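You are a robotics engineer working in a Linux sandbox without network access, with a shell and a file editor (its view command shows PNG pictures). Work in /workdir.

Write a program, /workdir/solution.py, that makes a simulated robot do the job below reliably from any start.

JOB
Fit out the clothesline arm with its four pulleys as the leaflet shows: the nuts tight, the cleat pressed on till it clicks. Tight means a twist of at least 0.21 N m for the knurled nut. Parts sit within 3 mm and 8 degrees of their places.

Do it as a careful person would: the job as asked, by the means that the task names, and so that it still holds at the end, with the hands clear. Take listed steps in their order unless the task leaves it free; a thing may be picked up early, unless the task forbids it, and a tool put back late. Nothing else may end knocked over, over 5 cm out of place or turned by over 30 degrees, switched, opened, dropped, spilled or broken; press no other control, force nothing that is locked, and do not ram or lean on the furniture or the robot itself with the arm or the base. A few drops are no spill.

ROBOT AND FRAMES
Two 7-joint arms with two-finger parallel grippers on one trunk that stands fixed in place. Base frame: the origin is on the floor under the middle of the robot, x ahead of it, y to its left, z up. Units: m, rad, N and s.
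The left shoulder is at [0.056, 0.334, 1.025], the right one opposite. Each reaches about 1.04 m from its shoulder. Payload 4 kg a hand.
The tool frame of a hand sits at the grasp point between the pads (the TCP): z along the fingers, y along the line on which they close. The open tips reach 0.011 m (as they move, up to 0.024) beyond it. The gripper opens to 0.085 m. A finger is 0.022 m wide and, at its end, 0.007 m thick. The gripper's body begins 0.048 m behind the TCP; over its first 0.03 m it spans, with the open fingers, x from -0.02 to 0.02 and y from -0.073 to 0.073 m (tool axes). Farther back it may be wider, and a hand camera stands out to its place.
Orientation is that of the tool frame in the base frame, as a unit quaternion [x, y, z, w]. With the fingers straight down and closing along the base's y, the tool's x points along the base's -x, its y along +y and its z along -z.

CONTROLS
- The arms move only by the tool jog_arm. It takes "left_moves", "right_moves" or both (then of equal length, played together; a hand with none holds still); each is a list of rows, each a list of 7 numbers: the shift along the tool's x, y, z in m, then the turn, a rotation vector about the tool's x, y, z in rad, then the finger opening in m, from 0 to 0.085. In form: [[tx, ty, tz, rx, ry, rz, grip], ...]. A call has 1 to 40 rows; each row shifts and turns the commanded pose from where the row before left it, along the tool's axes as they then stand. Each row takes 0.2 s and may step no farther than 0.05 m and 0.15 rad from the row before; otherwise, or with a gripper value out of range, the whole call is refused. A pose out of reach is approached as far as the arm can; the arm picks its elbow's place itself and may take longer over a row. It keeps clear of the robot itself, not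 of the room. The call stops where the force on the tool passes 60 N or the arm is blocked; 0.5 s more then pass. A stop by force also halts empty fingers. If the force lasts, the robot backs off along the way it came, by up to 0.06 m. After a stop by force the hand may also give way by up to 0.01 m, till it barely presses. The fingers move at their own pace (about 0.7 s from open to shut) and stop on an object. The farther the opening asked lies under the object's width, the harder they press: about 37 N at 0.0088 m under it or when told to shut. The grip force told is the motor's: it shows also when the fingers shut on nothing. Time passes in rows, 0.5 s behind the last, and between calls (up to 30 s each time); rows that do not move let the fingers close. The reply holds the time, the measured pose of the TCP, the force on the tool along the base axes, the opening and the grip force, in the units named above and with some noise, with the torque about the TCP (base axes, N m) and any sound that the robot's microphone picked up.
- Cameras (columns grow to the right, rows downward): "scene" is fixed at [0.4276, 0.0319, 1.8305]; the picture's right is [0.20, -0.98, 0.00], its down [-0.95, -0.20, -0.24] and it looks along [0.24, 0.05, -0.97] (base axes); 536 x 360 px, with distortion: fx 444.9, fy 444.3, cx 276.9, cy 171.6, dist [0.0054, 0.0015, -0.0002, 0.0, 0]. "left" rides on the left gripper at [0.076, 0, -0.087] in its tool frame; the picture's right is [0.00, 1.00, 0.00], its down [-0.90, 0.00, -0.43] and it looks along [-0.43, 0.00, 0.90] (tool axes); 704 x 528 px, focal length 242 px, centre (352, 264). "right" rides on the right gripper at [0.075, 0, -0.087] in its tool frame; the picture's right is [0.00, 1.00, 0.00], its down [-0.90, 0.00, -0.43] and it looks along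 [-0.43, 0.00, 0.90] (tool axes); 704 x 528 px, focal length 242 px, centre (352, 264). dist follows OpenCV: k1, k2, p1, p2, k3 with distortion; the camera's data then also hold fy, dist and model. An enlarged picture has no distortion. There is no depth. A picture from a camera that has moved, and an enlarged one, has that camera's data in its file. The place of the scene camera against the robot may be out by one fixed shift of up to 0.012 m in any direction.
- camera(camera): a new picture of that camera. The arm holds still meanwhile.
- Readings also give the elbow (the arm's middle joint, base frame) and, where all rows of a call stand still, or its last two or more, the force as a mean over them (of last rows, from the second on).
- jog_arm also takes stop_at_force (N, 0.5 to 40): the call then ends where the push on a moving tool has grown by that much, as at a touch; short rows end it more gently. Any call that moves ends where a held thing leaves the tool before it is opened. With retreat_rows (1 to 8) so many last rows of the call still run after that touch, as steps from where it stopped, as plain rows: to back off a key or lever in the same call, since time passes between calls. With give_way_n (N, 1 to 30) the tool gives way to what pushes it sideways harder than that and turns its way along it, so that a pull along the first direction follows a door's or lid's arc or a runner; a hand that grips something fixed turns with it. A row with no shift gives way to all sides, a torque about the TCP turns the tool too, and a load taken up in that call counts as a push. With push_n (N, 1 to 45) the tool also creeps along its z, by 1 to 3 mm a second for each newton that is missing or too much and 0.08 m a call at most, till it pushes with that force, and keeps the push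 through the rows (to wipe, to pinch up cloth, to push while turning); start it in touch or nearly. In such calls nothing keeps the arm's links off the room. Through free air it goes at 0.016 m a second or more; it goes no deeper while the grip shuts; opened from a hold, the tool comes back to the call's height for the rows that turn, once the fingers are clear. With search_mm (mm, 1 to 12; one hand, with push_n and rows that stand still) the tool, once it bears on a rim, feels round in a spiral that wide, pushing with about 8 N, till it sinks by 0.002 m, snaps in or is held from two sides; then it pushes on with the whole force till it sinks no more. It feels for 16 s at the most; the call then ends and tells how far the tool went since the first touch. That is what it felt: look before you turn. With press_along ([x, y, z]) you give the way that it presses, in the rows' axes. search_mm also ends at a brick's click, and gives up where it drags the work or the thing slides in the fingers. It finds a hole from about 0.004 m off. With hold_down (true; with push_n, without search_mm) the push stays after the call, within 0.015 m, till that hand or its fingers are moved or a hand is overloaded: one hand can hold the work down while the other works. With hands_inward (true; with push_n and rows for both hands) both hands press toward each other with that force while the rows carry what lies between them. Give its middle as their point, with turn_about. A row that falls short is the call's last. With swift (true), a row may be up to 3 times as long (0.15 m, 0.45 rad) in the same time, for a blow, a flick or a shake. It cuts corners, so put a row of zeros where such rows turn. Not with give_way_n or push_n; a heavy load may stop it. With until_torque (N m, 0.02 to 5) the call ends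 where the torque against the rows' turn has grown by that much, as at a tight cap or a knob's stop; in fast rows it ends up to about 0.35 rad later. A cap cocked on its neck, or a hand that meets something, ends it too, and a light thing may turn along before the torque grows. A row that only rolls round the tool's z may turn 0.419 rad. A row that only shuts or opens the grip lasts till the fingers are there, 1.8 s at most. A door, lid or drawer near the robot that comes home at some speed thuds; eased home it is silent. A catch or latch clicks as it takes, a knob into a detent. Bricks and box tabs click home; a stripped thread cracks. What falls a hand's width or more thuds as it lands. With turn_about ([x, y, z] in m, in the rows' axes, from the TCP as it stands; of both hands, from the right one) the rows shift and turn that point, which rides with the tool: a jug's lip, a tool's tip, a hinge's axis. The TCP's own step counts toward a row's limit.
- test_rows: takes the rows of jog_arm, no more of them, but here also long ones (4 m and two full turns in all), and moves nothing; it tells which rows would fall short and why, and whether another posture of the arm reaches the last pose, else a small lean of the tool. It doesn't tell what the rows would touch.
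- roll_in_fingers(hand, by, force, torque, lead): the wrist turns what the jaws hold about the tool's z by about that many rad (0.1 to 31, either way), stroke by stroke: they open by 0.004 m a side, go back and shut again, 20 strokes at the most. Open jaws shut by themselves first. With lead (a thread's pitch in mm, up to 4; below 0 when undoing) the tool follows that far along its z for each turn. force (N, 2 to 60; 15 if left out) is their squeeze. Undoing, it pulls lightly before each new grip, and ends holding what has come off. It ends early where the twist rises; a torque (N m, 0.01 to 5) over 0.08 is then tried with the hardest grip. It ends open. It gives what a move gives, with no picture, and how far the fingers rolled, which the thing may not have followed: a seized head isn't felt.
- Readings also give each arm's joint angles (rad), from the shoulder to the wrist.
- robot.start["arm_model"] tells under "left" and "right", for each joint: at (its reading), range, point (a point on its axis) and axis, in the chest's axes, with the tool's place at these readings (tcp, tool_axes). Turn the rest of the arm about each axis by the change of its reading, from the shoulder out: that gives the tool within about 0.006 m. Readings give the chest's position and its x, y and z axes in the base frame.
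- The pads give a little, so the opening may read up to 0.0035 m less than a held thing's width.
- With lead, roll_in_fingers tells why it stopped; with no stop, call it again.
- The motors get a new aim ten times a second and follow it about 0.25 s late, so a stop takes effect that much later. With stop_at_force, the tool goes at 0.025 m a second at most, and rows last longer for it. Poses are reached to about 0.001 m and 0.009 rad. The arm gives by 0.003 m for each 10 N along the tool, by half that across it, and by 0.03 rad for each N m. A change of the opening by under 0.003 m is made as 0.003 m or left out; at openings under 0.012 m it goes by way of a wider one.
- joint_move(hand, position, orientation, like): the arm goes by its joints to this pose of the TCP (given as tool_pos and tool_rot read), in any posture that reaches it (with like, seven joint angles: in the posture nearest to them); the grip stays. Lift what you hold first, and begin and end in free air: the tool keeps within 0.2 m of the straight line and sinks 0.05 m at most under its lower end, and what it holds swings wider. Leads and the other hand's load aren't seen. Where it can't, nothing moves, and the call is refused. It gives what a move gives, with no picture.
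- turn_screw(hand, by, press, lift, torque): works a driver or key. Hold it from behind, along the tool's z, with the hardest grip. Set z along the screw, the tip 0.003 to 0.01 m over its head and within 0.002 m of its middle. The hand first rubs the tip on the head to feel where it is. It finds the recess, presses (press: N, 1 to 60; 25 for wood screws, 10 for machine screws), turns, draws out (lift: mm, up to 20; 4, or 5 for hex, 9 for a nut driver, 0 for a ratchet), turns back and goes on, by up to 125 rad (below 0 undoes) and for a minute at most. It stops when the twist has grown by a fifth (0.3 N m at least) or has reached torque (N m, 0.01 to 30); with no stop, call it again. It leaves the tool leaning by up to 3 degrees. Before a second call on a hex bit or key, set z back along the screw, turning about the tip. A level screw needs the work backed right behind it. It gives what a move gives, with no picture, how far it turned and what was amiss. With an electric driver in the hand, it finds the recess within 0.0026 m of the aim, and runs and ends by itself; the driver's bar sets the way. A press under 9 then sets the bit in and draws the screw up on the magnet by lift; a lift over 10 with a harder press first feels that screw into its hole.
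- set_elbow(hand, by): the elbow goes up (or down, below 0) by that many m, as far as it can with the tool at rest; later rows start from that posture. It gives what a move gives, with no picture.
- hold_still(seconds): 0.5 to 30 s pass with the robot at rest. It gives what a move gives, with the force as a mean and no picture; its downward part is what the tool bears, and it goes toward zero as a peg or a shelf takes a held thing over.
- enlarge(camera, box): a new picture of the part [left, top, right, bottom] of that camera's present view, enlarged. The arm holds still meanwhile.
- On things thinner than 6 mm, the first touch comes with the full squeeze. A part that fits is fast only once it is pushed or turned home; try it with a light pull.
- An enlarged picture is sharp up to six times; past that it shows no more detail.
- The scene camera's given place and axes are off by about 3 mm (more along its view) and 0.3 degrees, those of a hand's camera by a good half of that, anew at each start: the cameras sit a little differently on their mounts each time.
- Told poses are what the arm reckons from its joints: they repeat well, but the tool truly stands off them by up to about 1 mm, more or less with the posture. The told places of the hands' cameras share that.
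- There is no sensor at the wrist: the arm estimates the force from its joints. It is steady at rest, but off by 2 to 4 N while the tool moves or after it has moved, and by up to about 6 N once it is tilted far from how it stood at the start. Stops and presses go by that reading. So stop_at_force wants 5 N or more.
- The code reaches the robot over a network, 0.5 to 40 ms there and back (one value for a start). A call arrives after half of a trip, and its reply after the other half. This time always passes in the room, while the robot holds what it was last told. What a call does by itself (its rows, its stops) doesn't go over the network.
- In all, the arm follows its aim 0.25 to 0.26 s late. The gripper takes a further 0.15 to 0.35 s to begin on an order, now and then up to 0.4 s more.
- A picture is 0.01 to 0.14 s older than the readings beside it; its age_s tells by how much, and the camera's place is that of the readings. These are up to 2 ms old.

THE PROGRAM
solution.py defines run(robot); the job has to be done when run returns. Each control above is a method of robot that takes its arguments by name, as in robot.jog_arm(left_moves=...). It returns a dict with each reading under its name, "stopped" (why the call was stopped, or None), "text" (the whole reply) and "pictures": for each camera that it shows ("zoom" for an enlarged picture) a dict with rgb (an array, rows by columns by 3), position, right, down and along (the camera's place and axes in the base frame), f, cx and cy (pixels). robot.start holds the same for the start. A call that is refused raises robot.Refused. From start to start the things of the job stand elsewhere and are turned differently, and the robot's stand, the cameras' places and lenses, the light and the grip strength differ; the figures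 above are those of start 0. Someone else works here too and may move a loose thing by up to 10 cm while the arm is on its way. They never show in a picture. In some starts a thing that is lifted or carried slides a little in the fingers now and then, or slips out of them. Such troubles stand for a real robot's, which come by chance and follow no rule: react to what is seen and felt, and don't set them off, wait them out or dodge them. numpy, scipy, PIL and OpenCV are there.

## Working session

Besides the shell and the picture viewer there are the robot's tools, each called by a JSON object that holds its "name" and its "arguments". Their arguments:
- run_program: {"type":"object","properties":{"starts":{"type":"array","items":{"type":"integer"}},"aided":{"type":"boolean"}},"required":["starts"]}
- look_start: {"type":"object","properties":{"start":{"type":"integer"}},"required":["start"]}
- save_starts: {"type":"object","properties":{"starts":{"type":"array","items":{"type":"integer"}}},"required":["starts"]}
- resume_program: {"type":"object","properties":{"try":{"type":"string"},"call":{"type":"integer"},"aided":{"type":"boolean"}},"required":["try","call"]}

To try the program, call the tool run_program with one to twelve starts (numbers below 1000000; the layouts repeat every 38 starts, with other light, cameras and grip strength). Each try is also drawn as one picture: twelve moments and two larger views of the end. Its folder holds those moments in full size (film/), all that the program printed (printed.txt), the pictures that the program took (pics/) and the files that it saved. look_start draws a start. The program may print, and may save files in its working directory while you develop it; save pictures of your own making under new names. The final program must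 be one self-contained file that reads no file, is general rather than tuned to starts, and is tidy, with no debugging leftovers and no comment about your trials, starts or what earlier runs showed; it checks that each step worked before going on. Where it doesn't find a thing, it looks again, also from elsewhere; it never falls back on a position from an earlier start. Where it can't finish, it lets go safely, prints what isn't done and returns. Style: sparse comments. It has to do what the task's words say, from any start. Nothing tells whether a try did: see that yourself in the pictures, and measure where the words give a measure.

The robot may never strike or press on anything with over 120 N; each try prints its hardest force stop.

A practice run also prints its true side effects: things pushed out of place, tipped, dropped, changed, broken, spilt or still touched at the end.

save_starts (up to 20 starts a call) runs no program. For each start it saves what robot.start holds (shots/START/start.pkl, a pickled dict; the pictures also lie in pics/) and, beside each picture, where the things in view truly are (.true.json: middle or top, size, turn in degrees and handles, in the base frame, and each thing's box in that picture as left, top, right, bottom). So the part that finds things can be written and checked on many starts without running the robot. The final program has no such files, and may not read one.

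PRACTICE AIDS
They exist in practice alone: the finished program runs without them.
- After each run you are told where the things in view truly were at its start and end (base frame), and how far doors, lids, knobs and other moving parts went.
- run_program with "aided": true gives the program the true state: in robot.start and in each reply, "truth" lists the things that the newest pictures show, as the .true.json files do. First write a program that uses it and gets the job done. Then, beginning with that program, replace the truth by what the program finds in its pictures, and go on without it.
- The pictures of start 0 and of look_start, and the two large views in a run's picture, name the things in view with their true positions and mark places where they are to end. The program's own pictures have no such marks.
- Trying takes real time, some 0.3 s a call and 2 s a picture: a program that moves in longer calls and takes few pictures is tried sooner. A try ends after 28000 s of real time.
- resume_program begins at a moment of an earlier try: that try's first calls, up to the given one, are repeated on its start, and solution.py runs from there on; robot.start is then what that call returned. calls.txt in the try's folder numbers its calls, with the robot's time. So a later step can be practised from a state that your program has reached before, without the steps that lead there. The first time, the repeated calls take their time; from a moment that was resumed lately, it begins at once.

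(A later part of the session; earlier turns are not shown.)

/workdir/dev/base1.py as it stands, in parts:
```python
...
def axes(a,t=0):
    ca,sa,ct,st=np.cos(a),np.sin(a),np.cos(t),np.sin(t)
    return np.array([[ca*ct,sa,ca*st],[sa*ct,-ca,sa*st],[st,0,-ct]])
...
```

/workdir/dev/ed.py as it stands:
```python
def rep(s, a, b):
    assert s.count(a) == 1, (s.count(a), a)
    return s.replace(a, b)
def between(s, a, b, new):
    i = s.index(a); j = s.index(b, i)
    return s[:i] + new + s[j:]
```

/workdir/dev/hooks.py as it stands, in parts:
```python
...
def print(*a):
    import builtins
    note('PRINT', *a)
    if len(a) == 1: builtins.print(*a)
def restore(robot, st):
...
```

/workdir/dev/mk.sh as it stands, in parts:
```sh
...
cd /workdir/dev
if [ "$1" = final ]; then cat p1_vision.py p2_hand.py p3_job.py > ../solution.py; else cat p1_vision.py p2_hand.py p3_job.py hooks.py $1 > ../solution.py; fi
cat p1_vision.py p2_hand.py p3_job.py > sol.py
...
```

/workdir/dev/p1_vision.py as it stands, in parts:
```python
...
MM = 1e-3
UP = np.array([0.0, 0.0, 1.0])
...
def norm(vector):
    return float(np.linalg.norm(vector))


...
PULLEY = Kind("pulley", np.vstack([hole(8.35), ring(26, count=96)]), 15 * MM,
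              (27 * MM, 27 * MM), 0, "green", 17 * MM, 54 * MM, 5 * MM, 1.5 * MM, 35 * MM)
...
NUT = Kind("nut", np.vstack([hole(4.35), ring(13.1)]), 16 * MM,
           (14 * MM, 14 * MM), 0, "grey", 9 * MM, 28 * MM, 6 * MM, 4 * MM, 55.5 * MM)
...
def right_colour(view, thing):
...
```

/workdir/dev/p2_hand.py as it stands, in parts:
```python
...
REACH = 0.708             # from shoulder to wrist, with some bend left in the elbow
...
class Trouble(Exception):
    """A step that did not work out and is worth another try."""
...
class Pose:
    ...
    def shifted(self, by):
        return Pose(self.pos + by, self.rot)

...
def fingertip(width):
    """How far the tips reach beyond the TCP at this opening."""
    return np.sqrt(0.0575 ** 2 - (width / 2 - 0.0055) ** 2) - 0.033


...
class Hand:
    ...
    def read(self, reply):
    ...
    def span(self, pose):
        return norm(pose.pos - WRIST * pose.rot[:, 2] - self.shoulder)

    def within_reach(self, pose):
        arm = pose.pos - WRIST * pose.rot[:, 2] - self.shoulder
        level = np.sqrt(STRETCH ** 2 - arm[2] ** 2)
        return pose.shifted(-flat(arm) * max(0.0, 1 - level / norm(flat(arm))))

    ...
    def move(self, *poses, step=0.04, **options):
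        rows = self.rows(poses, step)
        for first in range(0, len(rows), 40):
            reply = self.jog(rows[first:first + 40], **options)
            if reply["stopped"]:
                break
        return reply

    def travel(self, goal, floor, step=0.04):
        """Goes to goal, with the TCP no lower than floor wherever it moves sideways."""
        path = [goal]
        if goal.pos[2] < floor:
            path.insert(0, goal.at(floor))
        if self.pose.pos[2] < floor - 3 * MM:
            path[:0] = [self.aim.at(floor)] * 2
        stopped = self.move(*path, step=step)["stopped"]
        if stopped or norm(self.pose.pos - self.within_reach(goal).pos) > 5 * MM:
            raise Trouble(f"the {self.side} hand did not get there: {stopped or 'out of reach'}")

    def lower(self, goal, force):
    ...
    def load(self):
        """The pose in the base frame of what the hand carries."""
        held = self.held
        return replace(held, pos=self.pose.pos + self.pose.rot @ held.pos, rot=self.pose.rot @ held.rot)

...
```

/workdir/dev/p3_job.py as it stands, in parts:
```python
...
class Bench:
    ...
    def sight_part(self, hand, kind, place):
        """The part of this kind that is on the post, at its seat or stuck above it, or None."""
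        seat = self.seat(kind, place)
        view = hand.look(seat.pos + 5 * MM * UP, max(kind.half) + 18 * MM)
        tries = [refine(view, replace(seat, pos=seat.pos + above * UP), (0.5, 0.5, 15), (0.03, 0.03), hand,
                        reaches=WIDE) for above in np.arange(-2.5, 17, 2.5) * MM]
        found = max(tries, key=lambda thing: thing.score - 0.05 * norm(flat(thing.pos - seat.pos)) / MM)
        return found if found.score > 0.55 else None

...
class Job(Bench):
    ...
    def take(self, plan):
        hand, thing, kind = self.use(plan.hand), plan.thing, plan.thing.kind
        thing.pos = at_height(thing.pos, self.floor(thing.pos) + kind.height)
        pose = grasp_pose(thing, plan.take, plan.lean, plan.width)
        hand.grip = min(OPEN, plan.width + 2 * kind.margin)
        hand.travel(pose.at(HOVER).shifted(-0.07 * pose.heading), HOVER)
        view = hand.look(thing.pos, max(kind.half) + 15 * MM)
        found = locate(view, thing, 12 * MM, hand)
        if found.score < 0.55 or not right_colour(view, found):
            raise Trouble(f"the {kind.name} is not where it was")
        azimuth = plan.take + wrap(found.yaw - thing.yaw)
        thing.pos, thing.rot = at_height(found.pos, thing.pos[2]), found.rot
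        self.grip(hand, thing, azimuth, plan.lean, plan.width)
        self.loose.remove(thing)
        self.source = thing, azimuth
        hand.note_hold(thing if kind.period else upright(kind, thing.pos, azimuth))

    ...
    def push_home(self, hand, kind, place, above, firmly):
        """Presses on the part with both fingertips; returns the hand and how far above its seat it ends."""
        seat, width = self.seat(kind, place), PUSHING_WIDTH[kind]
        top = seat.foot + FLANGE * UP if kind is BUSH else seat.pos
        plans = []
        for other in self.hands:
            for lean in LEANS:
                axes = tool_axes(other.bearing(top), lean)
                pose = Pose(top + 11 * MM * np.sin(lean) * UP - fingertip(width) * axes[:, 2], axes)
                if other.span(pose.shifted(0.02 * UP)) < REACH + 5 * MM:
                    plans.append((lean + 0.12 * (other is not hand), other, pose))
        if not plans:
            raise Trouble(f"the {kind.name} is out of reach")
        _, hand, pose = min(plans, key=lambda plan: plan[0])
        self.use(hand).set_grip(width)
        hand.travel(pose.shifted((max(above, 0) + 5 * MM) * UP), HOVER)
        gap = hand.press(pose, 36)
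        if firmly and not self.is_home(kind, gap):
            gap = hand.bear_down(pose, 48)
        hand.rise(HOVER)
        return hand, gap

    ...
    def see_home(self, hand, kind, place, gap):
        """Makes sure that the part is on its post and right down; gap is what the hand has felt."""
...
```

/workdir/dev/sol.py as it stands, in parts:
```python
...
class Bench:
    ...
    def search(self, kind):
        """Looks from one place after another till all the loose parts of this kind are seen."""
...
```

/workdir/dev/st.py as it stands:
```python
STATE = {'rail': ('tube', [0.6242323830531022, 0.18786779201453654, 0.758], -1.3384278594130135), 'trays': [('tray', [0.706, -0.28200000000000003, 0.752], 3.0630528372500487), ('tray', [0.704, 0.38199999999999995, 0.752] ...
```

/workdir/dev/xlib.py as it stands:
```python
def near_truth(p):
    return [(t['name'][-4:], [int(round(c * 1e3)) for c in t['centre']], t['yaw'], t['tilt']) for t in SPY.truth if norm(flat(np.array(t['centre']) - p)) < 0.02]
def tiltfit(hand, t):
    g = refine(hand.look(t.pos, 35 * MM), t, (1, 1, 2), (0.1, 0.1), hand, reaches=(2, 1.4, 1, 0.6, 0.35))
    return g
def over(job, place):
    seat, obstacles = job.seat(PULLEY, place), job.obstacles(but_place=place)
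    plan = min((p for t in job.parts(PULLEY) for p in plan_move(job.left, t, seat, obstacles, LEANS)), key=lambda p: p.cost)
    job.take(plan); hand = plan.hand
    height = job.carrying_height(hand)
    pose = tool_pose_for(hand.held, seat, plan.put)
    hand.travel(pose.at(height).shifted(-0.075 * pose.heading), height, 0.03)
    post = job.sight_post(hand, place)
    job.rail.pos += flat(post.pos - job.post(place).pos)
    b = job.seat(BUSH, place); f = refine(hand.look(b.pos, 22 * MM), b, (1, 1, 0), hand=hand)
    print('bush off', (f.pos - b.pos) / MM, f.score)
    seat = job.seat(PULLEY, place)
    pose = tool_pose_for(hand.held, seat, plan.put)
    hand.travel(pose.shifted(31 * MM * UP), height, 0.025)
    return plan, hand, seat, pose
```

```bash
cd /workdir/runs; sed -n 128,145p 020_start11/notes.txt | cut -c1-220; echo ...; sed -n 245,285p 020_start11/notes.txt | cut -c1-260;  echo ...; sed -n 418,428p 020_start11/notes.txt | cut -c1-260; echo; sed -n 960,968p 020_start11/notes.txt | cut -c1-260; echo; sed -n 917,925p 020_start6/notes.txt | cut -c1-260
```

```text
    @76 fit bush [567.58  46.38 777.52] yaw -84.7 tilt 0.2 s0.80 d[-0.23 -0.22 -1.98] from s0.00
    @76 fit bush [567.6   46.5  779.88] yaw -84.8 tilt 4.0 s0.45 d[-0.22 -0.1  -2.12] from s0.00
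    @76 fit bush [567.57  46.79 784.21] yaw -84.7 tilt 2.6 s0.21 d[-0.25  0.19 -0.29] from s0.00
    @76 fit bush [567.63  46.91 784.25] yaw -84.7 tilt 2.6 s0.21 d[-0.18  0.31 -2.75] from s0.00
    @76 fit bush [567.64  46.37 788.35] yaw -84.7 tilt 0.6 s0.17 d[-0.18 -0.23 -1.15] from s0.00
    @76 fit bush [567.85  46.54 793.2 ] yaw -84.7 tilt 0.8 s0.11 d[ 0.03 -0.06  1.2 ] from s0.00
  -> bush [567.58  46.38 777.52] yaw -84.7 tilt 0.2 s0.80 [-0.   -0.   -1.48]
PRINT above 0.5 gap 0.3
FIT [76] bush 2
TAKE [76] right bush [422. 267. 763.] yaw 0.0 tilt 0.0 s0.66 lean 0.15 cross False take 1.90 put 0.53 cost 3.1
  #77 jog_ l n15 t123.2 r184 p[380.8 500.5 981.1] w20.7 F[-0.1 -0.9  0.4] T[0.2  0.03 0.01] q6 1.09 q7 0.57   
  #78 jog_ r n18 t128.2 r187 p[444.  200.6 833.8] w30.0 F[-2.4  0.8 -0.3] T[-0.24 -0.27 -0.02] q6 1.23 q7 0.58   
    @79 fit bush [420.76 266.8  763.07] yaw 0.0 tilt 0.0 s0.99 d[-0.24  0.3   0.07] from s0.84
TROUBLE take the bush is not where it was
PRINT the bush is not where it was; trying again
FREE_HANDS [79] 
FIND_RAIL [79] 
  #80 jog_ r n20 t132.9 r191 p[ 381.6 -501.3  979.7] w30.0 F[-3.1  1.9  0.2] T[-0.34 -0.46  0.22] q6 1.12 q7 0.20   
...
    @124 fit bush [ 582.37 -112.15  783.98] yaw -84.8 tilt 2.0 s0.21 d[-0.1   0.33 -0.52] from s0.00
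    @124 fit bush [ 582.33 -112.15  784.07] yaw -84.8 tilt 1.5 s0.21 d[-0.15  0.33 -2.93] from s0.00
    @124 fit bush [ 582.09 -112.76  787.97] yaw -84.8 tilt 1.5 s0.14 d[-0.39 -0.28 -1.53] from s0.00
    @124 fit bush [ 582.44 -112.45  793.36] yaw -84.8 tilt 0.8 s0.07 d[-0.04  0.03  1.36] from s0.00
  -> bush [ 582.34 -112.77  776.89] yaw -84.8 tilt 0.2 s0.72 [-0.   -0.   -1.48]
PRINT above -0.1 gap -0.1
FIT [124] pulley 0
TAKE [124] left pulley [492. 299. 759.] yaw 0.0 tilt 0.0 s0.76 lean 0.00 cross False take -0.08 put -0.39 cost 1.2
  #125 jog_ l n12 t205.8 r276 p[421.4 305.6 832.9] w64.0 F[ 0.1 -0.9  0.8] T[0.19 0.03 0.08] q6 0.59 q7 -0.05   
    @126 fit pulley [490.79 297.19 759.26] yaw 0.0 tilt 0.0 s0.53 d[-0.21  0.19  0.26] from s0.74
TROUBLE take the pulley is not where it was
PRINT the pulley is not where it was; trying again
FREE_HANDS [126] 
FIND_RAIL [126] 
  #127 jog_ l n10 t208.6 r279 p[ 470.6   59.3 1049.9] w64.0 F[-1.3  2.2  1.2] T[-0.29 -0.05 -0.06] q6 1.04 q7 -0.87   
  #129 jog_ l n6 t211.6 r283 p[505.6 150.6 842.8] w64.0 F[0.1 0.4 0.3] T[-0.09  0.09  0.  ] q6 0.44 q7 -0.24   
    @130 fit stud [560.57 126.24 787.  ] yaw -85.0 tilt 0.0 s0.92 d[ 0.15 -0.02  0.  ] from s0.81
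  #131 jog_ l n4 t213.7 r285 p[526.6   4.  843. ] w64.0 F[-1.4  1.1  0.5] T[-0.23 -0.29  0.08] q6 0.60 q7 -0.27   
    @132 fit stud [575.09 -33.14 787.  ] yaw -85.0 tilt 0.0 s0.88 d[-0.02 -0.    0.  ] from s0.80
  rail tube [560.57 126.24 758.  ] yaw -84.8 tilt 0.0 s0.00
TAKE_UP_AGAIN [132] pulley 0
  #133 jog_ l n4 t215.1 r287 p[505.4 150.5 843.2] w64.0 F[-0.9 -0.7  0. ] T[0.26 0.14 0.25] q6 0.43 q7 -0.27   
SIGHT_PART [133]  pulley 0
    @134 fit pulley [561.01 126.91 776.04] yaw -84.8 tilt 0.3 s0.18 d[0.43 0.67 3.54] from s0.00
    @134 fit pulley [561.06 126.83 775.89] yaw -84.8 tilt 0.5 s0.18 d[0.49 0.59 0.89] from s0.00
    @134 fit pulley [561.22 126.62 775.18] yaw -84.8 tilt 0.5 s0.15 d[ 0.65  0.38 -2.32] from s0.00
    @134 fit pulley [561.3  126.38 775.1 ] yaw -84.8 tilt 0.5 s0.13 d[ 0.72  0.15 -4.9 ] from s0.00
    @134 fit pulley [561.19 126.55 776.1 ] yaw -84.8 tilt 0.5 s0.15 d[ 0.61  0.31 -6.4 ] from s0.00
    @134 fit pulley [561.23 126.39 778.07] yaw -84.8 tilt 0.1 s0.12 d[ 0.65  0.15 -6.93] from s0.00
    @134 fit pulley [561.23 126.45 778.39] yaw -84.8 tilt 0.1 s0.13 d[ 0.66  0.21 -9.11] from s0.00
    @134 fit pulley [560.57 126.22 783.28] yaw -84.8 tilt 0.0 s0.14 d[-0.   -0.02 -6.72] from s0.00
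TAKE_STOCK [134] 
  #135 jog_ l n9 t218.6 r290 p[ 450.   318.7 1049.3] w64.0 F[-0.6  1.4  0.4] T[-0.1   0.19 -0.05] q6 0.88 q7 -0.03   
  stock [('tr', 554, -334, 73), ('tr', 504, 348, 78), ('pu', 491, 298, 75), ('pu', 491, 398, 75), ('pu', 577, 299, 74), ('pu', 576, 398, 74), ('gu', 612, -420, 87), ('gu', 625, -259, 85), ('gu', 621, -312, 85), ('gu', 617, -366, 85), ('cl', 477, -327, 75), ('n
TAKE [136] left pulley [491. 298. 759.] yaw 0.0 tilt 0.0 s0.76 lean 0.00 cross False take -0.08 put -0.39 cost 1.2
  #137 jog_ l n6 t224.6 r297 p[420.8 303.8 833.8] w64.0 F[ 0.4 -0.7 -1.3] T[0.24 0.16 0.05] q6 0.60 q7 -0.13   
    @138 fit pulley [490.95 297.67 759.28] yaw 0.0 tilt 0.0 s0.54 d[-0.05  0.17  0.28] from s0.74
TROUBLE take the pulley is not where it was
PRINT the pulley is not where it was; trying again
FREE_HANDS [138] 
FIND_RAIL [138] 
...
    @190 fit pulley [567.73  46.69 784.96] yaw -84.8 tilt 0.1 s0.11 d[-0.09  0.19 -5.04] from s0.00
  -> pulley [567.73  46.21 774.77] yaw -84.8 tilt 0.9 s0.91 [ 0.   -0.02 -1.48]
PRINT above -0.2 gap -0.2
FIT [190] pulley 2
TAKE [190] left pulley [491. 397. 759.] yaw 0.0 tilt 0.0 s0.75 lean 0.00 cross False take 0.14 put -0.62 cost 1.2
  #191 jog_ l n10 t295.8 r398 p[421.4 387.1 833. ] w64.0 F[ 0.9 -0.7  0.9] T[ 0.24 -0.02  0.08] q6 0.60 q7 -0.15   
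    @192 fit pulley [490.6  397.92 759.19] yaw 0.0 tilt 0.0 s0.44 d[ 0.1  -0.08  0.19] from s0.73
TROUBLE take the pulley is not where it was
PRINT the pulley is not where it was; trying again
FREE_HANDS [192] 
FIND_RAIL [192] 

    @414 fit nut [ 581.78 -113.78  809.98] yaw -84.9 tilt 0.9 s0.15 d[-0.11 -0.24 -0.52] from s0.00
  -> nut [ 581.33 -113.37  796.6 ] yaw -84.9 tilt 0.4 s0.93 [ 0.01 -0.   -1.48]
PRINT above 1.1 gap 0.0
FIT [414] cleat 4
TAKE [414] right cleat [ 477.  -327.   767.5] yaw 84.0 tilt 0.0 s0.75 lean 0.00 cross False take 1.47 put 0.09 cost 3.9
  #415 jog_ r n12 t918.7 r1733 p[ 469.5 -397.1  832.2] w31.2 F[-0.3 -0.2  1.2] T[0.   0.11 0.01] q6 0.82 q7 1.04   
    @416 fit cleat [ 476.72 -328.3   767.26] yaw 86.4 tilt 0.0 s0.48 d[ 0.22  0.2  -0.24] from s0.71
TROUBLE take the cleat is not where it was
PRINT the cleat is not where it was; trying again

    @411 fit nut [671.13 -32.67 808.38] yaw -72.3 tilt 0.5 s0.11 d[-0.19  0.03 -2.12] from s0.00
  -> nut [670.11 -32.4  795.28] yaw -72.3 tilt 0.2 s0.94 [ 0.    0.   -1.26]
PRINT above -0.2 gap 0.0
FIT [411] cleat 4
TAKE [411] right cleat [ 504.  -236.   767.5] yaw 88.0 tilt 0.0 s0.75 lean 0.00 cross False take 1.54 put 0.31 cost 3.8
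  #412 jog_ r n9 t917.3 r1748 p[ 501.9 -306.8  832. ] w30.8 F[-0.7 -1.  -0.4] T[ 0.1  -0.12  0.18] q6 0.84 q7 0.96   
    @413 fit cleat [ 503.92 -237.35  767.13] yaw 90.6 tilt 0.0 s0.55 d[-0.08  0.15 -0.37] from s0.79
TROUBLE take the cleat is not where it was
PRINT the cleat is not where it was; trying again
```

```bash
cd /workdir/dev; python3 show.py 020_start11 3 0.6 79 126 138 192 416; cp /tmp/a.png /tmp/b.png; python3 show.py 020_start6 1 0.6 413; for r in /workdir/runs/020_start*; do echo -n "$(basename $r): "; grep -A3 "^TAKE \[" $r/notes.txt | grep "@" | awk '{k=$3; for(i=1;i<=NF;i++) if($i ~ /^s[01]\./){printf "%s%s ", substr(k,1,1), substr($i,3); break}}'; echo; done
```

```text
020_start0: b.94 b.94 b.90 b.99 b.99 p.00 p.95 p.97 p.98 g.98 g.98 g.75 g.96 g.96 n.98 n.98 n.99 n.99 n.94 n.92 n.94 c.58 
020_start1: b.99 b.99 b.00 b.00 p.74 p.72 p.79 p.85 g.00 g.00 g.78 g.00 n.99 n.96 n.00 n.95 n.00 n.98 n.98 n.99 n.95 c.71 
020_start11: b.96 b.97 b.99 b.98 b.00 p.53 p.54 p.72 p.81 p.44 p.54 p.71 p.57 g.92 g.93 g.90 g.93 n.00 n.99 n.00 n.95 c.48 c.64 
020_start12: b.97 b.93 b.94 b.97 p.82 p.78 p.75 p.81 g.90 g.98 g.95 g.96 n.95 n.93 n.97 n.97 n.99 c.73 
020_start15: b.97 b.95 b.00 b.00 b.99 p.96 p.97 p.94 p.94 p.92 g.91 g.98 g.98 g.96 n.00 n.97 n.96 n.99 n.97 c.86 
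020_start2: b.00 b.00 b.99 b.99 p.00 p.99 p.93 p.00 g.86 g.93 g.99 g.86 n.00 n.00 n.00 n.98 n.95 n.99 n.97 c.74 
020_start3: b.97 b.99 b.99 b.98 b.00 p.76 p.79 p.86 p.87 
020_start4: b.99 b.00 b.00 b.00 b.00 p.92 p.85 p.82 p.86 g.74 g.87 g.97 g.92 n.96 n.95 n.98 n.98 n.95 n.95 n.96 c.88 
020_start5: b.99 b.00 b.00 b.00 p.94 p.76 p.82 p.83 g.99 g.99 g.96 g.95 n.99 n.99 n.97 n.00 n.94 n.96 n.91 c.84 
020_start6: b.97 b.97 b.00 b.00 p.95 p.93 p.89 p.93 g.00 g.88 g.91 g.92 n.94 n.95 n.96 n.94 n.96 n.95 c.55 c.58 
020_start8: b.99 b.00 b.99 b.95 b.00 b.00 p.84 p.87 p.78 p.92 g.91 g.00 g.96 g.95 n.97 n.96 n.99 n.99 c.84 
020_start9: b.99 b.96 b.93 b.93 p.76 p.85 p.85 p.88 
```

View /tmp/b.png

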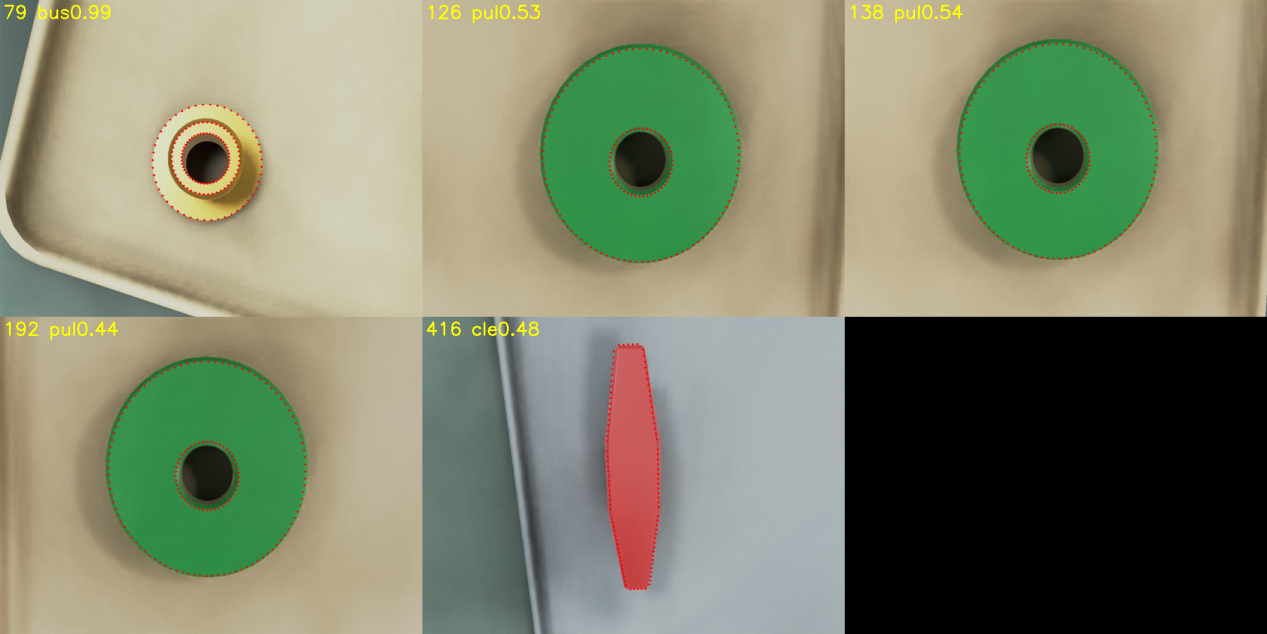

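```bash
cd /workdir/runs; sed -n 58,106p 020_start8/notes.txt | grep -v "@" | cut -c1-330; echo; sed -n 154,158p 020_start15/notes.txt | cut -c1-330; grep -h "PUSH_HOME.*\(cleat\|guard\|bush\)" 020_start*/notes.txt; grep -H SLID 020_start*/notes.txt | cut -c1-170
```

```text
  #49 jog_ l n1 t83.8 r136 p[463.4 441.4 771.7] w13.6 F[ 0.6 -0.4  0.4] T[0.16 0.15 0.01] q6 0.53 q7 -0.20   
NOTE_HOLD [49]
  held bush [0.33 0.   8.7 ] [0. 0. 0.] s0.99 w13.6 par [ 0.28  0.2  -0.  ]
MOUNT [50] left bush [463.54 442.07 763.  ] yaw 0.0 tilt 0.0 s0.75 lean 0.00 cross False take 0.26 put -0.12 cost 1.8 0
  #51 jog_ l n10 t85.5 r139 p[466.8 427.  835.5] w0.0 F[0.4 0.7 0.7] T[-0.15  0.14  0.1 ] q6 0.71 q7 -0.17  stopped in row 5 (left hand): the held thing left the tool; the commanded pose is now the  
TROUBLE mount the left hand did not get there: stopped in row 5 (left hand): the held thing left the tool; the commanded pose is now the measured one
PRINT the left hand did not get there: stopped in row 5 (left hand): the held thing left the tool; the commanded pose is now the measured one; trying again
FREE_HANDS [51] 
FIND_RAIL [51] 
  #52 jog_ l n13 t89.3 r142 p[ 470.7   61.6 1049.5] w0.0 F[-0.3  0.1  0.6] T[-0.09 -0.02 -0.01] q6 1.06 q7 -0.95   
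  #54 jog_ l n8 t93.6 r147 p[520.8 280.2 842.7] w0.0 F[-0.3  0.3 -0.5] T[-0.12 -0.06  0.  ] q6 0.43 q7 -0.38   
  #56 jog_ l n4 t95.8 r150 p[538.8 137.3 842.7] w0.0 F[ 0.3  0.7 -0.3] T[-0.13  0.17 -0.05] q6 0.53 q7 -0.40   
  rail tube [579.83 272.1  758.  ] yaw -84.7 tilt 0.0 s0.00
TAKE_UP_AGAIN [57] bush 0
  #58 jog_ l n4 t97.9 r152 p[520.9 278.7 842.4] w0.0 F[-0.5 -0.4  0.1] T[ 0.06 -0.06 -0.05] q6 0.42 q7 -0.37   
SIGHT_PART [58]  bush 0
TAKE_STOCK [59] 
  #60 jog_ l n8 t100.6 r155 p[ 449.8  319.9 1050.4] w0.0 F[ 0.4  0.2 -0.4] T[-0.12  0.05 -0.09] q6 0.88 q7 -0.01   
  stock [('tr', 534, -188, 84), ('tr', 546, 470, 85), ('pu', 618, 520, 77), ('pu', 532, 420, 76), ('pu', 619, 421, 76), ('pu', 532, 520, 76), ('bu', 463, 441, 74), ('bu', 463, 497, 72), ('bu', 463, 389, 69), ('bu', 462, 552, 69), ('cl', 766, 188, 52), ('gu', 600, -270, 86), ('gu', 600, -216, 85), ('gu', 600, -108, 84), ('gu', 60
TAKE [61] left bush [464. 441. 763.] yaw 0.0 tilt 0.0 s0.74 lean 0.00 cross False take 0.26 put -0.12 cost 1.8
  #62 jog_ l n7 t107.3 r166 p[396.4 422.7 832.5] w29.9 F[ 1.3 -0.1  0.3] T[0.06 0.16 0.02] q6 0.59 q7 -0.23   
  #64 jog_ l n3 t108.5 r168 p[464.4 440.2 793.5] w29.9 F[ 0.4 -1.3 -0.5] T[-0.02  0.23  0.09] q6 0.60 q7 -0.24   
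  #65 jog_ l n5 t110.2 r169 p[462.6 440.1 772. ] w29.9 F[ 1.3 -0.2 -0.2] T[0.   0.22 0.08] q6 0.54 q7 -0.25 {'stop_at_force': 8}  
  #66 jog_ l n1 t111.7 r170 p[462.6 440.1 772. ] w0.0 F[ 1.3 -0.2 -0.3] T[-0.01  0.2   0.08] q6 0.54 q7 -0.25   
  #67 jog_ l n1 t112.8 r171 p[462.6 440.1 772. ] w23.9 F[ 1.2 -0.2 -0.2] T[0.   0.19 0.08] q6 0.54 q7 -0.25   
TROUBLE take the bush was not gripped
PRINT the bush was not gripped; trying again
FREE_HANDS [67] 
  #68 jog_ l n4 t114.1 r171 p[462.9 440.1 832.9] w23.9 F[-0.8  0.2  0.5] T[-0.06 -0.03  0.  ] q6 0.71 q7 -0.21   

  #92 jog_ r n18 t159.4 r210 p[511.5 166.8 834.8] w29.9 F[-0.8 -2.2 -0.5] T[ 0.3  -0.18  0.07] q6 0.99 q7 -0.39   
    @93 fit bush [558.37 218.02 762.97] yaw 0.0 tilt 0.0 s1.00 d[-0.13  0.02 -0.03] from s0.86
  #94 jog_ r n3 t160.6 r211 p[559.2 218.4 800.1] w29.9 F[-0.3 -3.6 -0.1] T[ 0.58 -0.14  0.02] q6 1.12 q7 -0.25   
TROUBLE take the right hand did not get there: out of reach
PRINT the right hand did not get there: out of reach; trying again
PUSH_HOME [271]  guard 3 0.001599545281524506
020_start11/notes.txt:SLID guard [ 0.47 -0.11  4.87] [-3.14 -0.    0.  ] s0.96 w65.2 par [-0.63  0.02 -0.  ]
020_start2/notes.txt:SLID guard [-3.19 -0.01  5.67] [ 0.   -0.   -0.26] s0.89 w65.2 par [0.17 0.   0.05]
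020_start2/notes.txt:SLID guard [-0.08  0.02  6.99] [ 0.    0.   -0.03] s0.69 w65.2 par [-0.19  0.01 -0.01]
020_start6/notes.txt:SLID cleat [ 0.45 -0.16  8.43] [0.   0.01 0.02] s0.78 w18.8 par [ 1.54 -0.02  0.  ]
```

```bash
cd /workdir/runs; sed -n 150,200p 020_start15/notes.txt | grep -v "@" | cut -c1-250; grep -n "^9[2-4]\b" 020_start15/calls.txt | cut -c1-600; ls 020_start15
```

```text
PRINT above 0.3 gap 0.1
FIT [90] bush 2
TAKE [90] right bush [558. 219. 763.] yaw 0.0 tilt 0.0 s0.72 lean 0.20 cross False take 0.83 put 0.36 cost 4.5
  #91 jog_ l n18 t154.5 r207 p[378.7 498.2 980.3] w20.7 F[-0.8 -1.1  1.9] T[ 0.15 -0.13  0.  ] q6 1.08 q7 0.42   
  #92 jog_ r n18 t159.4 r210 p[511.5 166.8 834.8] w29.9 F[-0.8 -2.2 -0.5] T[ 0.3  -0.18  0.07] q6 0.99 q7 -0.39   
  #94 jog_ r n3 t160.6 r211 p[559.2 218.4 800.1] w29.9 F[-0.3 -3.6 -0.1] T[ 0.58 -0.14  0.02] q6 1.12 q7 -0.25   
TROUBLE take the right hand did not get there: out of reach
PRINT the right hand did not get there: out of reach; trying again
FREE_HANDS [94] 
  #95 jog_ r n2 t161.5 r212 p[557.7 217.6 828.4] w29.9 F[-1.9 -3.7 -1.5] T[ 0.54 -0.39  0.03] q6 1.17 q7 -0.24   
FIND_RAIL [95] 
  #96 jog_ r n21 t167.1 r215 p[ 378.4 -497.8  980.4] w29.9 F[-0.8 -3.2 -0.4] T[ 0.43 -0.27  0.09] q6 1.09 q7 0.31   
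  #97 jog_ l n12 t170.7 r217 p[ 470.6   60.9 1049.9] w20.7 F[-0.7 -1.2  1.4] T[ 0.09  0.01 -0.01] q6 1.09 q7 -1.03   
  #99 jog_ l n6 t174.4 r221 p[588.3  84.  842.8] w20.7 F[-0.6  1.   0.9] T[-0.14  0.    0.02] q6 0.72 q7 -0.53   
  #101 jog_ l n4 t175.8 r222 p[629.9 -62.8 842.9] w20.7 F[-1.4 -0.5 -0.5] T[-0.09 -0.21 -0.03] q6 0.97 q7 -0.38   
  rail tube [643.01  55.67 758.  ] yaw -76.4 tilt 0.0 s0.00
TAKE_UP_AGAIN [102] bush 2
  #103 jog_ l n1 t176.5 r224 p[631.  -65.4 843.9] w20.7 F[-1.4  0.7 -0.1] T[-0.18 -0.07  0.  ] q6 0.97 q7 -0.38   
SIGHT_PART [103]  bush 2
TAKE_STOCK [104] 
  #105 jog_ l n14 t181.0 r227 p[ 450.7  318.4 1050. ] w20.7 F[-0.7 -0.3  0.6] T[-0.03 -0.1  -0.14] q6 0.88 q7 -0.01   
  stock [('tr', 702, -380, 77), ('tr', 653, 284, 85), ('pu', 717, 220, 78), ('pu', 633, 237, 78), ('bu', 588, 378, 78), ('pu', 651, 335, 76), ('pu', 735, 319, 75), ('bu', 558, 219, 70), ('gu', 776, -454, 85), ('gu', 764, -347, 84), ('gu', 758, -293, 
TAKE [106] right bush [558. 219. 763.] yaw 0.0 tilt 0.0 s0.71 lean 0.20 cross False take 0.83 put 0.36 cost 4.5
  #107 jog_ l n6 t186.9 r236 p[379.  499.7 979.2] w20.7 F[-0.4 -1.9  0.7] T[ 0.18 -0.07  0.08] q6 1.09 q7 0.35   
  #108 jog_ r n18 t191.8 r239 p[510.7 167.  833.6] w29.9 F[-1.4 -2.3 -3.3] T[ 0.33 -0.36  0.17] q6 1.00 q7 -0.40   
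  #110 jog_ r n3 t193.0 r240 p[558.4 218.3 797.8] w29.9 F[ 0.6 -2.6 -1. ] T[ 0.27 -0.03  0.09] q6 1.12 q7 -0.27   
  #111 jog_ r n5 t195.2 r242 p[557.  218.  773.2] w29.9 F[ 0.5 -1.6  0. ] T[0.21 0.   0.08] q6 1.08 q7 -0.27 {'stop_at_force': 8}  
  #112 jog_ r n1 t196.5 r244 p[557.  218.1 773.4] w13.6 F[ 0.5 -1.4 -0.1] T[0.2  0.   0.08] q6 1.08 q7 -0.27   
NOTE_HOLD [112]
  held bush [-1.35 -0.   10.34] [ 0.  -0.  -0.2] s0.98 w13.6 par [ 0.14 -0.18  0.03]
92:92 159.4 s jog_arm
93:93 159.4 s enlarge
94:94 160.6 s jog_arm
calls.txt
film
film.png
log.pkl
notes.txt
pics
printed.txt
solution.py
```

```bash
cd /workdir/runs; sed -n 790,865p 020_start1/notes.txt | cut -c1-200
```

```text
SPARE_SPOT [346] nut
  #347 jog_ l n10 t665.8 r1145 p[ 469.9   59.6 1049.9] w41.2 F[ 0.8 -0.3 -0.7] T[0.21 0.2  0.18] q6 1.01 q7 -0.44   
  -> nut [510.  92. 756.] yaw -97.0 tilt 0.0 s0.00 [-0.   -0.   -1.69]
TAKE [348] right nut [ 628. -105.  760.] yaw 0.0 tilt 0.0 s0.77 lean 0.00 cross False take 1.43 put 0.75 cost 0.2
  #349 jog_ l n12 t669.7 r1150 p[381.  499.4 980.2] w41.2 F[-0.2  0.5 -0.4] T[0.06 0.13 0.08] q6 1.15 q7 0.88   
  #350 jog_ r n12 t673.4 r1152 p[ 617.6 -175.   833.1] w39.5 F[-1.4  0.9 -1.3] T[-0.19 -0.24  0.  ] q6 1.03 q7 1.04   
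    @351 fit nut [ 627.22 -102.87  759.83] yaw 0.0 tilt 0.0 s1.00 d[-0.28  0.13 -0.17] from s0.69
  #352 jog_ r n4 t675.5 r1156 p[ 627.  -102.3  789.2] w39.5 F[-0.7  0.7  0. ] T[-0.1   0.02  0.12] q6 1.01 q7 0.93   
  #353 jog_ r n4 t676.8 r1157 p[ 627.2 -102.5  771.4] w39.5 F[1.  0.1 1.1] T[0.06 0.1  0.1 ] q6 0.98 q7 0.93 {'stop_at_force': 8}  
  #354 jog_ r n1 t678.1 r1158 p[ 627.2 -102.3  772.4] w0.0 F[1.5 0.  0. ] T[0.05 0.07 0.05] q6 0.98 q7 0.93   
  #355 jog_ r n1 t679.6 r1159 p[ 627.2 -102.3  772.4] w38.1 F[ 1.5  0.  -0.1] T[0.06 0.05 0.04] q6 0.98 q7 0.93   
TROUBLE take the nut was not gripped
PRINT the nut was not gripped; trying again
FREE_HANDS [355] 
  #356 jog_ r n4 t681.7 r1161 p[ 626.8 -102.2  832. ] w38.1 F[ 1.4  0.8 -2.2] T[-0.19  0.21  0.09] q6 1.10 q7 0.94   
FIND_RAIL [356] 
  #357 jog_ r n15 t685.2 r1163 p[ 380.2 -500.9  981.2] w38.1 F[-0.2  0.1 -0.2] T[ 0.01 -0.06  0.11] q6 1.09 q7 0.55   
  #358 jog_ l n12 t688.9 r1166 p[ 469.6   60.4 1050.1] w41.2 F[ 0.4  0.5 -0.9] T[-0.06  0.12  0.15] q6 1.01 q7 -0.42   
  #360 jog_ l n9 t692.6 r1171 p[638.3 270.6 843.6] w41.2 F[-0.3 -0.9 -0.3] T[0.28 0.04 0.23] q6 0.71 q7 0.52   
    @361 fit nut [696.37 265.4  795.33] yaw -97.0 tilt 0.0 s0.86 d[ 0.53  0.37 -0.17] from s0.61
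  #362 jog_ l n4 t694.7 r1173 p[622.8 127.2 843.5] w41.2 F[ 0.6 -0.7 -0.4] T[0.06 0.23 0.2 ] q6 0.74 q7 0.47   
    @363 fit stud [677.58 106.74 787.  ] yaw -97.0 tilt 0.0 s0.89 d[-0.01  0.02  0.  ] from s0.75
  rail tube [696.37 265.4  758.  ] yaw -96.8 tilt 0.0 s0.00
TAKE_UP_AGAIN [363] nut 2
  #364 jog_ l n1 t695.4 r1175 p[621.2 127.4 842.9] w41.2 F[ 0.8 -0.7 -0.4] T[0.05 0.26 0.16] q6 0.73 q7 0.47   
SIGHT_PART [364]  nut 2
    @365 fit nut [677.13 106.57 796.96] yaw -96.8 tilt 0.2 s0.54 d[-0.42  0.05  3.96] from s0.00
    @365 fit nut [677.12 106.57 797.09] yaw -96.8 tilt 0.1 s0.54 d[-0.43  0.05  1.59] from s0.00
    @365 fit nut [677.11 106.57 797.3 ] yaw -96.8 tilt 0.1 s0.54 d[-0.44  0.06 -0.7 ] from s0.00
    @365 fit nut [677.11 106.58 797.37] yaw -96.8 tilt 0.1 s0.55 d[-0.44  0.06 -3.13] from s0.00
    @365 fit nut [677.11 106.58 797.4 ] yaw -96.8 tilt 0.1 s0.55 d[-0.45  0.06 -5.6 ] from s0.00
    @365 fit nut [677.11 106.58 797.38] yaw -96.8 tilt 0.1 s0.55 d[-0.44  0.06 -8.12] from s0.00
    @365 fit nut [677.11 106.58 797.42] yaw -96.8 tilt 0.1 s0.54 d[ -0.45   0.06 -10.58] from s0.00
    @365 fit nut [677.1  106.58 797.48] yaw -96.8 tilt 0.1 s0.55 d[ -0.45   0.06 -13.02] from s0.00
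  -> nut [677.11 106.58 797.38] yaw -96.8 tilt 0.1 s0.55 [ 0.   -0.   -1.69]
  #366 jog_ l n3 t697.1 r1178 p[676.7 106.9 827.2] w41.2 F[ 1.2 -0.3 -1.2] T[0.07 0.29 0.26] q6 1.27 q7 0.22   
  #367 jog_ l n4 t698.4 r1179 p[677.3 106.8 809. ] w41.2 F[ 1.1 -0.5 -0.6] T[0.06 0.34 0.23] q6 1.23 q7 0.23 {'stop_at_force': 8}  
  #368 jog_ l n1 t699.7 r1182 p[677.3 106.8 809. ] w7.3 F[ 1.1 -0.6 -0.5] T[0.1  0.3  0.25] q6 1.23 q7 0.23   
  #369 jog_ l n1 t700.8 r1184 p[677.3 106.8 808.9] w38.4 F[ 1.1 -0.5 -0.5] T[0.06 0.33 0.23] q6 1.23 q7 0.23   
TROUBLE take_up_again the nut was not gripped
PRINT the nut was not gripped; trying again
FREE_HANDS [369] 
  #370 jog_ l n2 t702.5 r1185 p[677.4 106.4 833.4] w38.4 F[ 0.2  0.3 -0.9] T[-0.08  0.08  0.15] q6 1.28 q7 0.21   
FIND_RAIL [370] 
  #371 jog_ l n10 t705.0 r1187 p[ 469.3   60.5 1051.2] w38.4 F[-0.3 -0.8  0.4] T[0.24 0.01 0.11] q6 1.00 q7 -0.56   
  #373 jog_ l n9 t708.6 r1191 p[636.3 270.8 843.5] w38.4 F[ 0.3 -0.6 -0.3] T[0.15 0.14 0.2 ] q6 0.66 q7 0.40   
    @374 fit nut [696.3  265.38 795.37] yaw -97.0 tilt 0.0 s0.88 d[ 0.45  0.35 -0.13] from s0.61
  #375 jog_ l n4 t710.1 r1193 p[620.1 126.  843.4] w38.4 F[-0.7  0.  -0.5] T[-0.01 -0.01  0.14] q6 0.69 q7 0.36   
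    @376 fit stud [677.58 106.44 787.  ] yaw -97.0 tilt 0.0 s0.90 d[-0.01 -0.03  0.  ] from s0.75
  rail tube [696.3  265.38 758.  ] yaw -96.7 tilt 0.0 s0.00
TAKE_UP_AGAIN [376] nut 2
  #377 jog_ l n1 t711.7 r1195 p[620.8 127.8 842.6] w38.4 F[ 1.  -0.1 -0.6] T[-0.16  0.27  0.13] q6 0.69 q7 0.36   
SIGHT_PART [377]  nut 2
    @378 fit nut [677.21 106.67 796.94] yaw -96.7 tilt 0.2 s0.52 d[-0.38  0.19  3.94] from s0.00
    @378 fit nut [677.2  106.68 797.  ] yaw -96.7 tilt 0.2 s0.52 d[-0.39  0.2   1.5 ] from s0.00
    @378 fit nut [677.2  106.68 797.05] yaw -96.7 tilt 0.1 s0.53 d[-0.39  0.2  -0.95] from s0.00
    @378 fit nut [677.2  106.68 797.09] yaw -96.7 tilt 0.1 s0.53 d[-0.39  0.2  -3.41] from s0.00
    @378 fit nut [677.2  106.68 797.11] yaw -96.7 tilt 0.1 s0.54 d[-0.39  0.2  -5.89] from s0.00
    @378 fit nut [677.2  106.68 797.12] yaw -96.7 tilt 0.1 s0.54 d[-0.39  0.2  -8.38] from s0.00
    @378 fit nut [677.19 106.68 797.17] yaw -96.7 tilt 0.1 s0.54 d[ -0.4    0.2  -10.83] from s0.00
    @378 fit nut [677.19 106.68 797.2 ] yaw -96.7 tilt 0.1 s0.54 d[ -0.4   0.2 -13.3] from s0.00
TAKE_STOCK [378] 
  #379 jog_ l n14 t716.0 r1199 p[380.9 499.9 979.1] w38.4 F[ 0.3  0.2 -1.7] T[0.07 0.26 0.23] q6 1.10 q7 0.70   
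  #380 jog_ r n7 t718.7 r1201 p[ 451.1 -241.  1049.6] w38.1 F[-0.7  0.  -1.2] T[ 0.03 -0.23  0.09] q6 0.90 q7 -0.36   
  stock [('tr', 600, 508, 82), ('tr', 647, -186, 81), ('cl', 569, -186, 78), ('nu', 636, -159, 77), ('nu', 629, -266, 76)]
SPARE_SPOT [381] nut
  #382 jog_ r n7 t723.8 r1208 p[ 381.6 -499.2  980.6] w38.1 F[ 0.4 -1.  -1.2] T[ 0.15  0.   -0.09] q6 1.09 q7 0.53   
  #383 jog_ l n12 t727.5 r1210 p[ 469.8   61.3 1049.7] w38.4 F[ 0.8 -1.   0.4] T[0.2  0.26 0.24] q6 1.01 q7 -0.73   
  -> nut [489.  80. 756.] yaw -96.7 tilt 0.0 s0.00 [-0.   -0.   -1.69]
TAKE [384] right nut [ 636. -160.  760.] yaw 0.0 tilt 0.0 s0.78 lean 0.00 cross False take 0.29 put 0.76 cost 0.0
  #385 jog_ l n12 t731.4 r1214 p[381.4 499.3 979.8] w38.4 F[ 0.3 -1.6 -0.8] T[0.29 0.15 0.17] q6 1.10 q7 0.70   
  #386 jog_ r n10 t734.6 r1216 p[ 568.6 -181.7  832.1] w40.9 F[ 0.5  0.1 -1.2] T[-0.05 -0.06 -0.04] q6 0.92 q7 0.03   
    @387 fit nut [ 633.69 -159.03  759.82] yaw 0.0 tilt 0.0 s0.98 d[ 0.19 -0.03 -0.18] from s0.69
  #388 jog_ r n4 t736.7 r1218 p[ 634.2 -158.6  789.2] w40.9 F[ 0.1 -1.2  0. ] T[ 0.36  0.05 -0.02] q6 0.98 q7 0.03   
  #389 jog_ r n4 t738.0 r1219 p[ 633.8 -158.8  771.8] w40.9 F[1.1 0.9 0.7] T[-0.18  0.28  0.01] q6 0.95 q7 0.02 {'stop_at_force': 8}  
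  #390 jog_ r n1 t739.3 r1221 p[ 633.7 -158.7  771.7] w27.2 F[1.  0.9 0.7] T[-0.2   0.26  0.01] q6 0.95 q7 0.02   
```

```bash
cd /workdir/runs; cat > /tmp/s.py <<'E'
import glob,re,collections
pos=collections.defaultdict(list);neg=collections.defaultdict(list)
for f in sorted(glob.glob('0[12][089]_start*/notes.txt')):
    L=open(f).read().split('\n');tua=False
    for i,l in enumerate(L):
        if l.startswith('TAKE_UP_AGAIN'): tua=True
        if l.startswith(('TAKE ','FIT ','MOUNT')): tua=False
        if l.startswith('SIGHT_PART'):
            k=l.split()[2];s=[];j=i+1
            while L[j].startswith('    @'): s.append(float(re.search(r' s(\d\.\d\d)',L[j]).group(1)));j+=1
            if s: (neg if tua else pos)[k].append(max(s))
for k in pos: print(k,'pos',sorted(pos[k])[:12],len(pos[k]),'neg',sorted(neg[k]))
E
python3 /tmp/s.py
```

```text
bush pos [0.48, 0.72, 0.73, 0.73, 0.73, 0.73, 0.74, 0.74, 0.75, 0.75, 0.75, 0.76] 80 neg [0.24, 0.26, 0.26, 0.26, 0.26, 0.28, 0.29, 0.31, 0.92, 0.92, 0.99]
pulley pos [0.08, 0.78, 0.8, 0.8, 0.81, 0.81, 0.81, 0.82, 0.82, 0.82, 0.83, 0.83] 153 neg [0.18, 0.19, 0.21, 0.22, 0.22, 0.97, 0.97, 0.99]
guard pos [0.7, 0.75, 0.75, 0.77, 0.77, 0.77, 0.77, 0.78, 0.78, 0.78, 0.78, 0.79] 59 neg []
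nut pos [0.86, 0.88, 0.89, 0.89, 0.89, 0.9, 0.9, 0.9, 0.91, 0.91, 0.92, 0.92] 48 neg [0.47, 0.54, 0.55]
cleat pos [0.63, 0.7, 0.71, 0.73, 0.74, 0.76, 0.79, 0.8, 0.82, 0.85, 0.88, 0.88] 13 neg [0.08, 0.15]
```

```bash
cd /workdir/dev; cp p1_vision.py p1.bak; cp p2_hand.py p2.bak; cp p3_job.py p3.bak; cat > /tmp/e.py <<'E'
import sys; sys.path.insert(0,'/workdir/dev')
from ed import *
s=open('p3_job.py').read()
s=rep(s,'''                pose = Pose(top + 11 * MM * np.sin(lean) * UP - fingertip(width) * axes[:, 2], axes)
                if other.span(pose.shifted(0.02 * UP)) < REACH + 5 * MM:
                    plans.append((lean + 0.12 * (other is not hand), other, pose))''','''                touching = (-11 * MM if lean else 0, 0, fingertip(width))
                pose = Pose(top - axes @ touching, axes)
                if other.span(pose.shifted(0.02 * UP)) < REACH + 5 * MM:
                    plans.append((lean + 0.01 * (other is not hand), other, pose))''')
s=rep(s,'''        if found.score < 0.55 or not right_colour(view, found):''','''        if found.score < (0.35 if right_colour(view, found) else 0.85):''')
s=rep(s,'''        return found if found.score > 0.55 else None''','''        return found if found.score > (0.7 if kind is NUT else 0.5) else None''')
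open('p3_job.py','w').write(s)
s=open('p2_hand.py').read()
s=rep(s,'''        stopped = self.move(*path, step=step)["stopped"]
        if stopped or norm(self.pose.pos - self.within_reach(goal).pos) > 5 * MM:
            raise Trouble(f"the {self.side} hand did not get there: {stopped or 'out of reach'}")
''','''        for poses in (path, [goal]):
            stopped = self.move(*poses, step=step)["stopped"]
            miss = norm(self.pose.pos - self.within_reach(goal).pos)
            if stopped or miss > 30 * MM:
                break
            if miss < 4 * MM:
                return
        raise Trouble(f"the {self.side} hand did not get there: {stopped or 'out of reach'}")
''')
open('p2_hand.py','w').write(s)
E
python3 /tmp/e.py; python3 state.py 020_start3 234 > st.py; cat > x10.py <<'E'
def exp(robot):
    job = restore(robot, STATE)
    job.see_home(job.left, PULLEY, 3, 3.4 * MM)
DEV = exp
E
./mk.sh "st.py xlib.py x10.py"
```

```text
(no output)
```

{"name": "resume_program", "arguments": {"try": "020_start3", "call": 267}}

```text
start 3: the program ran to its end; ended at 384 s after 8 calls; force stops 0; side effects: none; picture: runs/021_start3/film.png
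truly, at the start (base frame, m): clothesline arm middle [0.755, 0.056, 0.77], turned -90.0 degrees; pulley bush middle [0.617, 0.456, 0.753], turned -86.0 degrees; line pulley middle [0.775, 0.435, 0.751], turned -86.0 degrees; line guard middle [0.779, -0.207, 0.758], turned -95.0 degrees; pulley bush middle [0.621, 0.402, 0.753], turned -86.0 degrees; line pulley middle [0.782, 0.335, 0.751], turned -86.0 degrees; line guard middle [0.774, -0.261, 0.758], turned -95.0 degrees; pulley bush middle [0.625, 0.348, 0.753], turned -86.0 degrees; line pulley middle [0.689, 0.43, 0.751], turned -86.0 degrees; line guard middle [0.769, -0.315, 0.758], turned -95.0 degrees; pulley bush middle [0.628, 0.294, 0.753], turned -86.0 degrees; line pulley middle [0.696, 0.33, 0.751], turned -86.0 degrees; line guard middle [0.765, -0.369, 0.758], turned -95.0 degrees; knurled nut middle [0.696, -0.2, 0.752], turned -95.0 degrees; knurled nut middle [0.691, -0.254, 0.752], turned -95.0 degrees; knurled nut middle [0.687, -0.308, 0.752], turned -95.0 degrees
truly, at the end (base frame, m): clothesline arm middle [0.657, 0.058, 0.77], turned -75.0 degrees; pulley bush middle [0.685, -0.05, 0.767], turned 141.0 degrees; line pulley middle [0.685, -0.05, 0.768], turned -130.0 degrees; line guard middle [0.779, -0.207, 0.758], turned -95.0 degrees; pulley bush middle [0.645, 0.104, 0.768], turned 179.0 degrees; line pulley middle [0.664, 0.027, 0.768], turned -113.0 degrees; line guard middle [0.774, -0.261, 0.758], turned -95.0 degrees; pulley bush middle [0.625, 0.182, 0.768], turned -98.0 degrees; line pulley middle [0.624, 0.182, 0.768], turned -110.0 degrees; line guard middle [0.769, -0.315, 0.758], turned -95.0 degrees; pulley bush middle [0.664, 0.027, 0.767], turned -29.0 degrees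; line pulley middle [0.645, 0.104, 0.768], turned -107.0 degrees; line guard middle [0.765, -0.369, 0.758], turned -95.0 degrees; knurled nut middle [0.696, -0.2, 0.752], turned -95.0 degrees; knurled nut middle [0.691, -0.254, 0.752], turned -95.0 degrees; knurled nut middle [0.687, -0.308, 0.752], turned -95.0 degrees
```

```bash
cd /workdir/dev; grep -n "^FIT" ../runs/020_start8/notes.txt | head -2; grep -n "^FIT" ../runs/020_start5/notes.txt | head -2; grep -m3 stock ../runs/020_start5/notes.txt | tail -1; grep -m2 "  rail" ../runs/020_start5/notes.txt; grep -m4 stock ../runs/020_start8/notes.txt | tail -1;  grep -m2 "  rail" ../runs/020_start8/notes.txt; python3 -c "
import json,glob
f=sorted(glob.glob('/workdir/shots/0/pics/*right*.true.json')+glob.glob('/workdir/shots/0/*right*.true.json'))
print(f); print(json.load(open(f[0]))[:2] if f else '')"
```

```text
52:FIT [44] bush 0
169:FIT [94] bush 1
52:FIT [44] bush 0
94:FIT [60] bush 1
  stock [('tr', 667, -236, 82), ('tr', 610, 420, 87), ('pu', 681, 468, 81), ('pu', 681, 370, 81), ('pu', 597, 469, 80), ('pu', 596, 370, 80), ('bu', 528, 447, 80), ('bu', 528, 393, 77), ('bu', 529, 500, 75), ('bu', 527, 340, 71), ('gu', 750, -302, 84), ('gu', 716, -144, 83), ('gu', 727, -196, 82), ('gu', 739, -249, 82), ('nu', 657, -267, 78), ('nu', 647, -213, 78), ('nu', 635, -160, 76), ('cl', 594, -253, 76), ('nu', 669, -319, 75)]
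  rail tube [654.06 229.41 758.  ] yaw -87.0 tilt 0.0 s0.00
  stock [('tr', 534, -188, 84), ('tr', 544, 470, 84), ('pu', 532, 520, 77), ('pu', 532, 421, 77), ('pu', 619, 421, 77), ('pu', 618, 520, 77), ('bu', 463, 443, 75), ('bu', 462, 497, 74), ('bu', 463, 389, 70), ('bu', 461, 552, 70), ('cl', 766, 189, 52), ('gu', 600, -270, 86), ('gu', 600, -216, 85), ('gu', 600, -108, 84), ('gu', 600, -162, 84), ('cl', 456, -189, 75), ('nu', 517, -107, 72), ('nu', 517, -161, 68), ('nu', 517, -216, 67), ('nu', 518, -270, 62)]
  rail tube [579.86 271.88 758.  ] yaw -84.7 tilt 0.0 s0.00
  rail tube [579.83 272.1  758.  ] yaw -84.7 tilt 0.0 s0.00
['/workdir/shots/0/pics/000_right.true.json']Traceback (most recent call last):
  File "<string>", line 4, in <module>
    print(f); print(json.load(open(f[0]))[:2] if f else '')
                    ~~~~~~~~~~~~~~~~~~~~~^^^^
KeyError: slice(None, 2, None)
```

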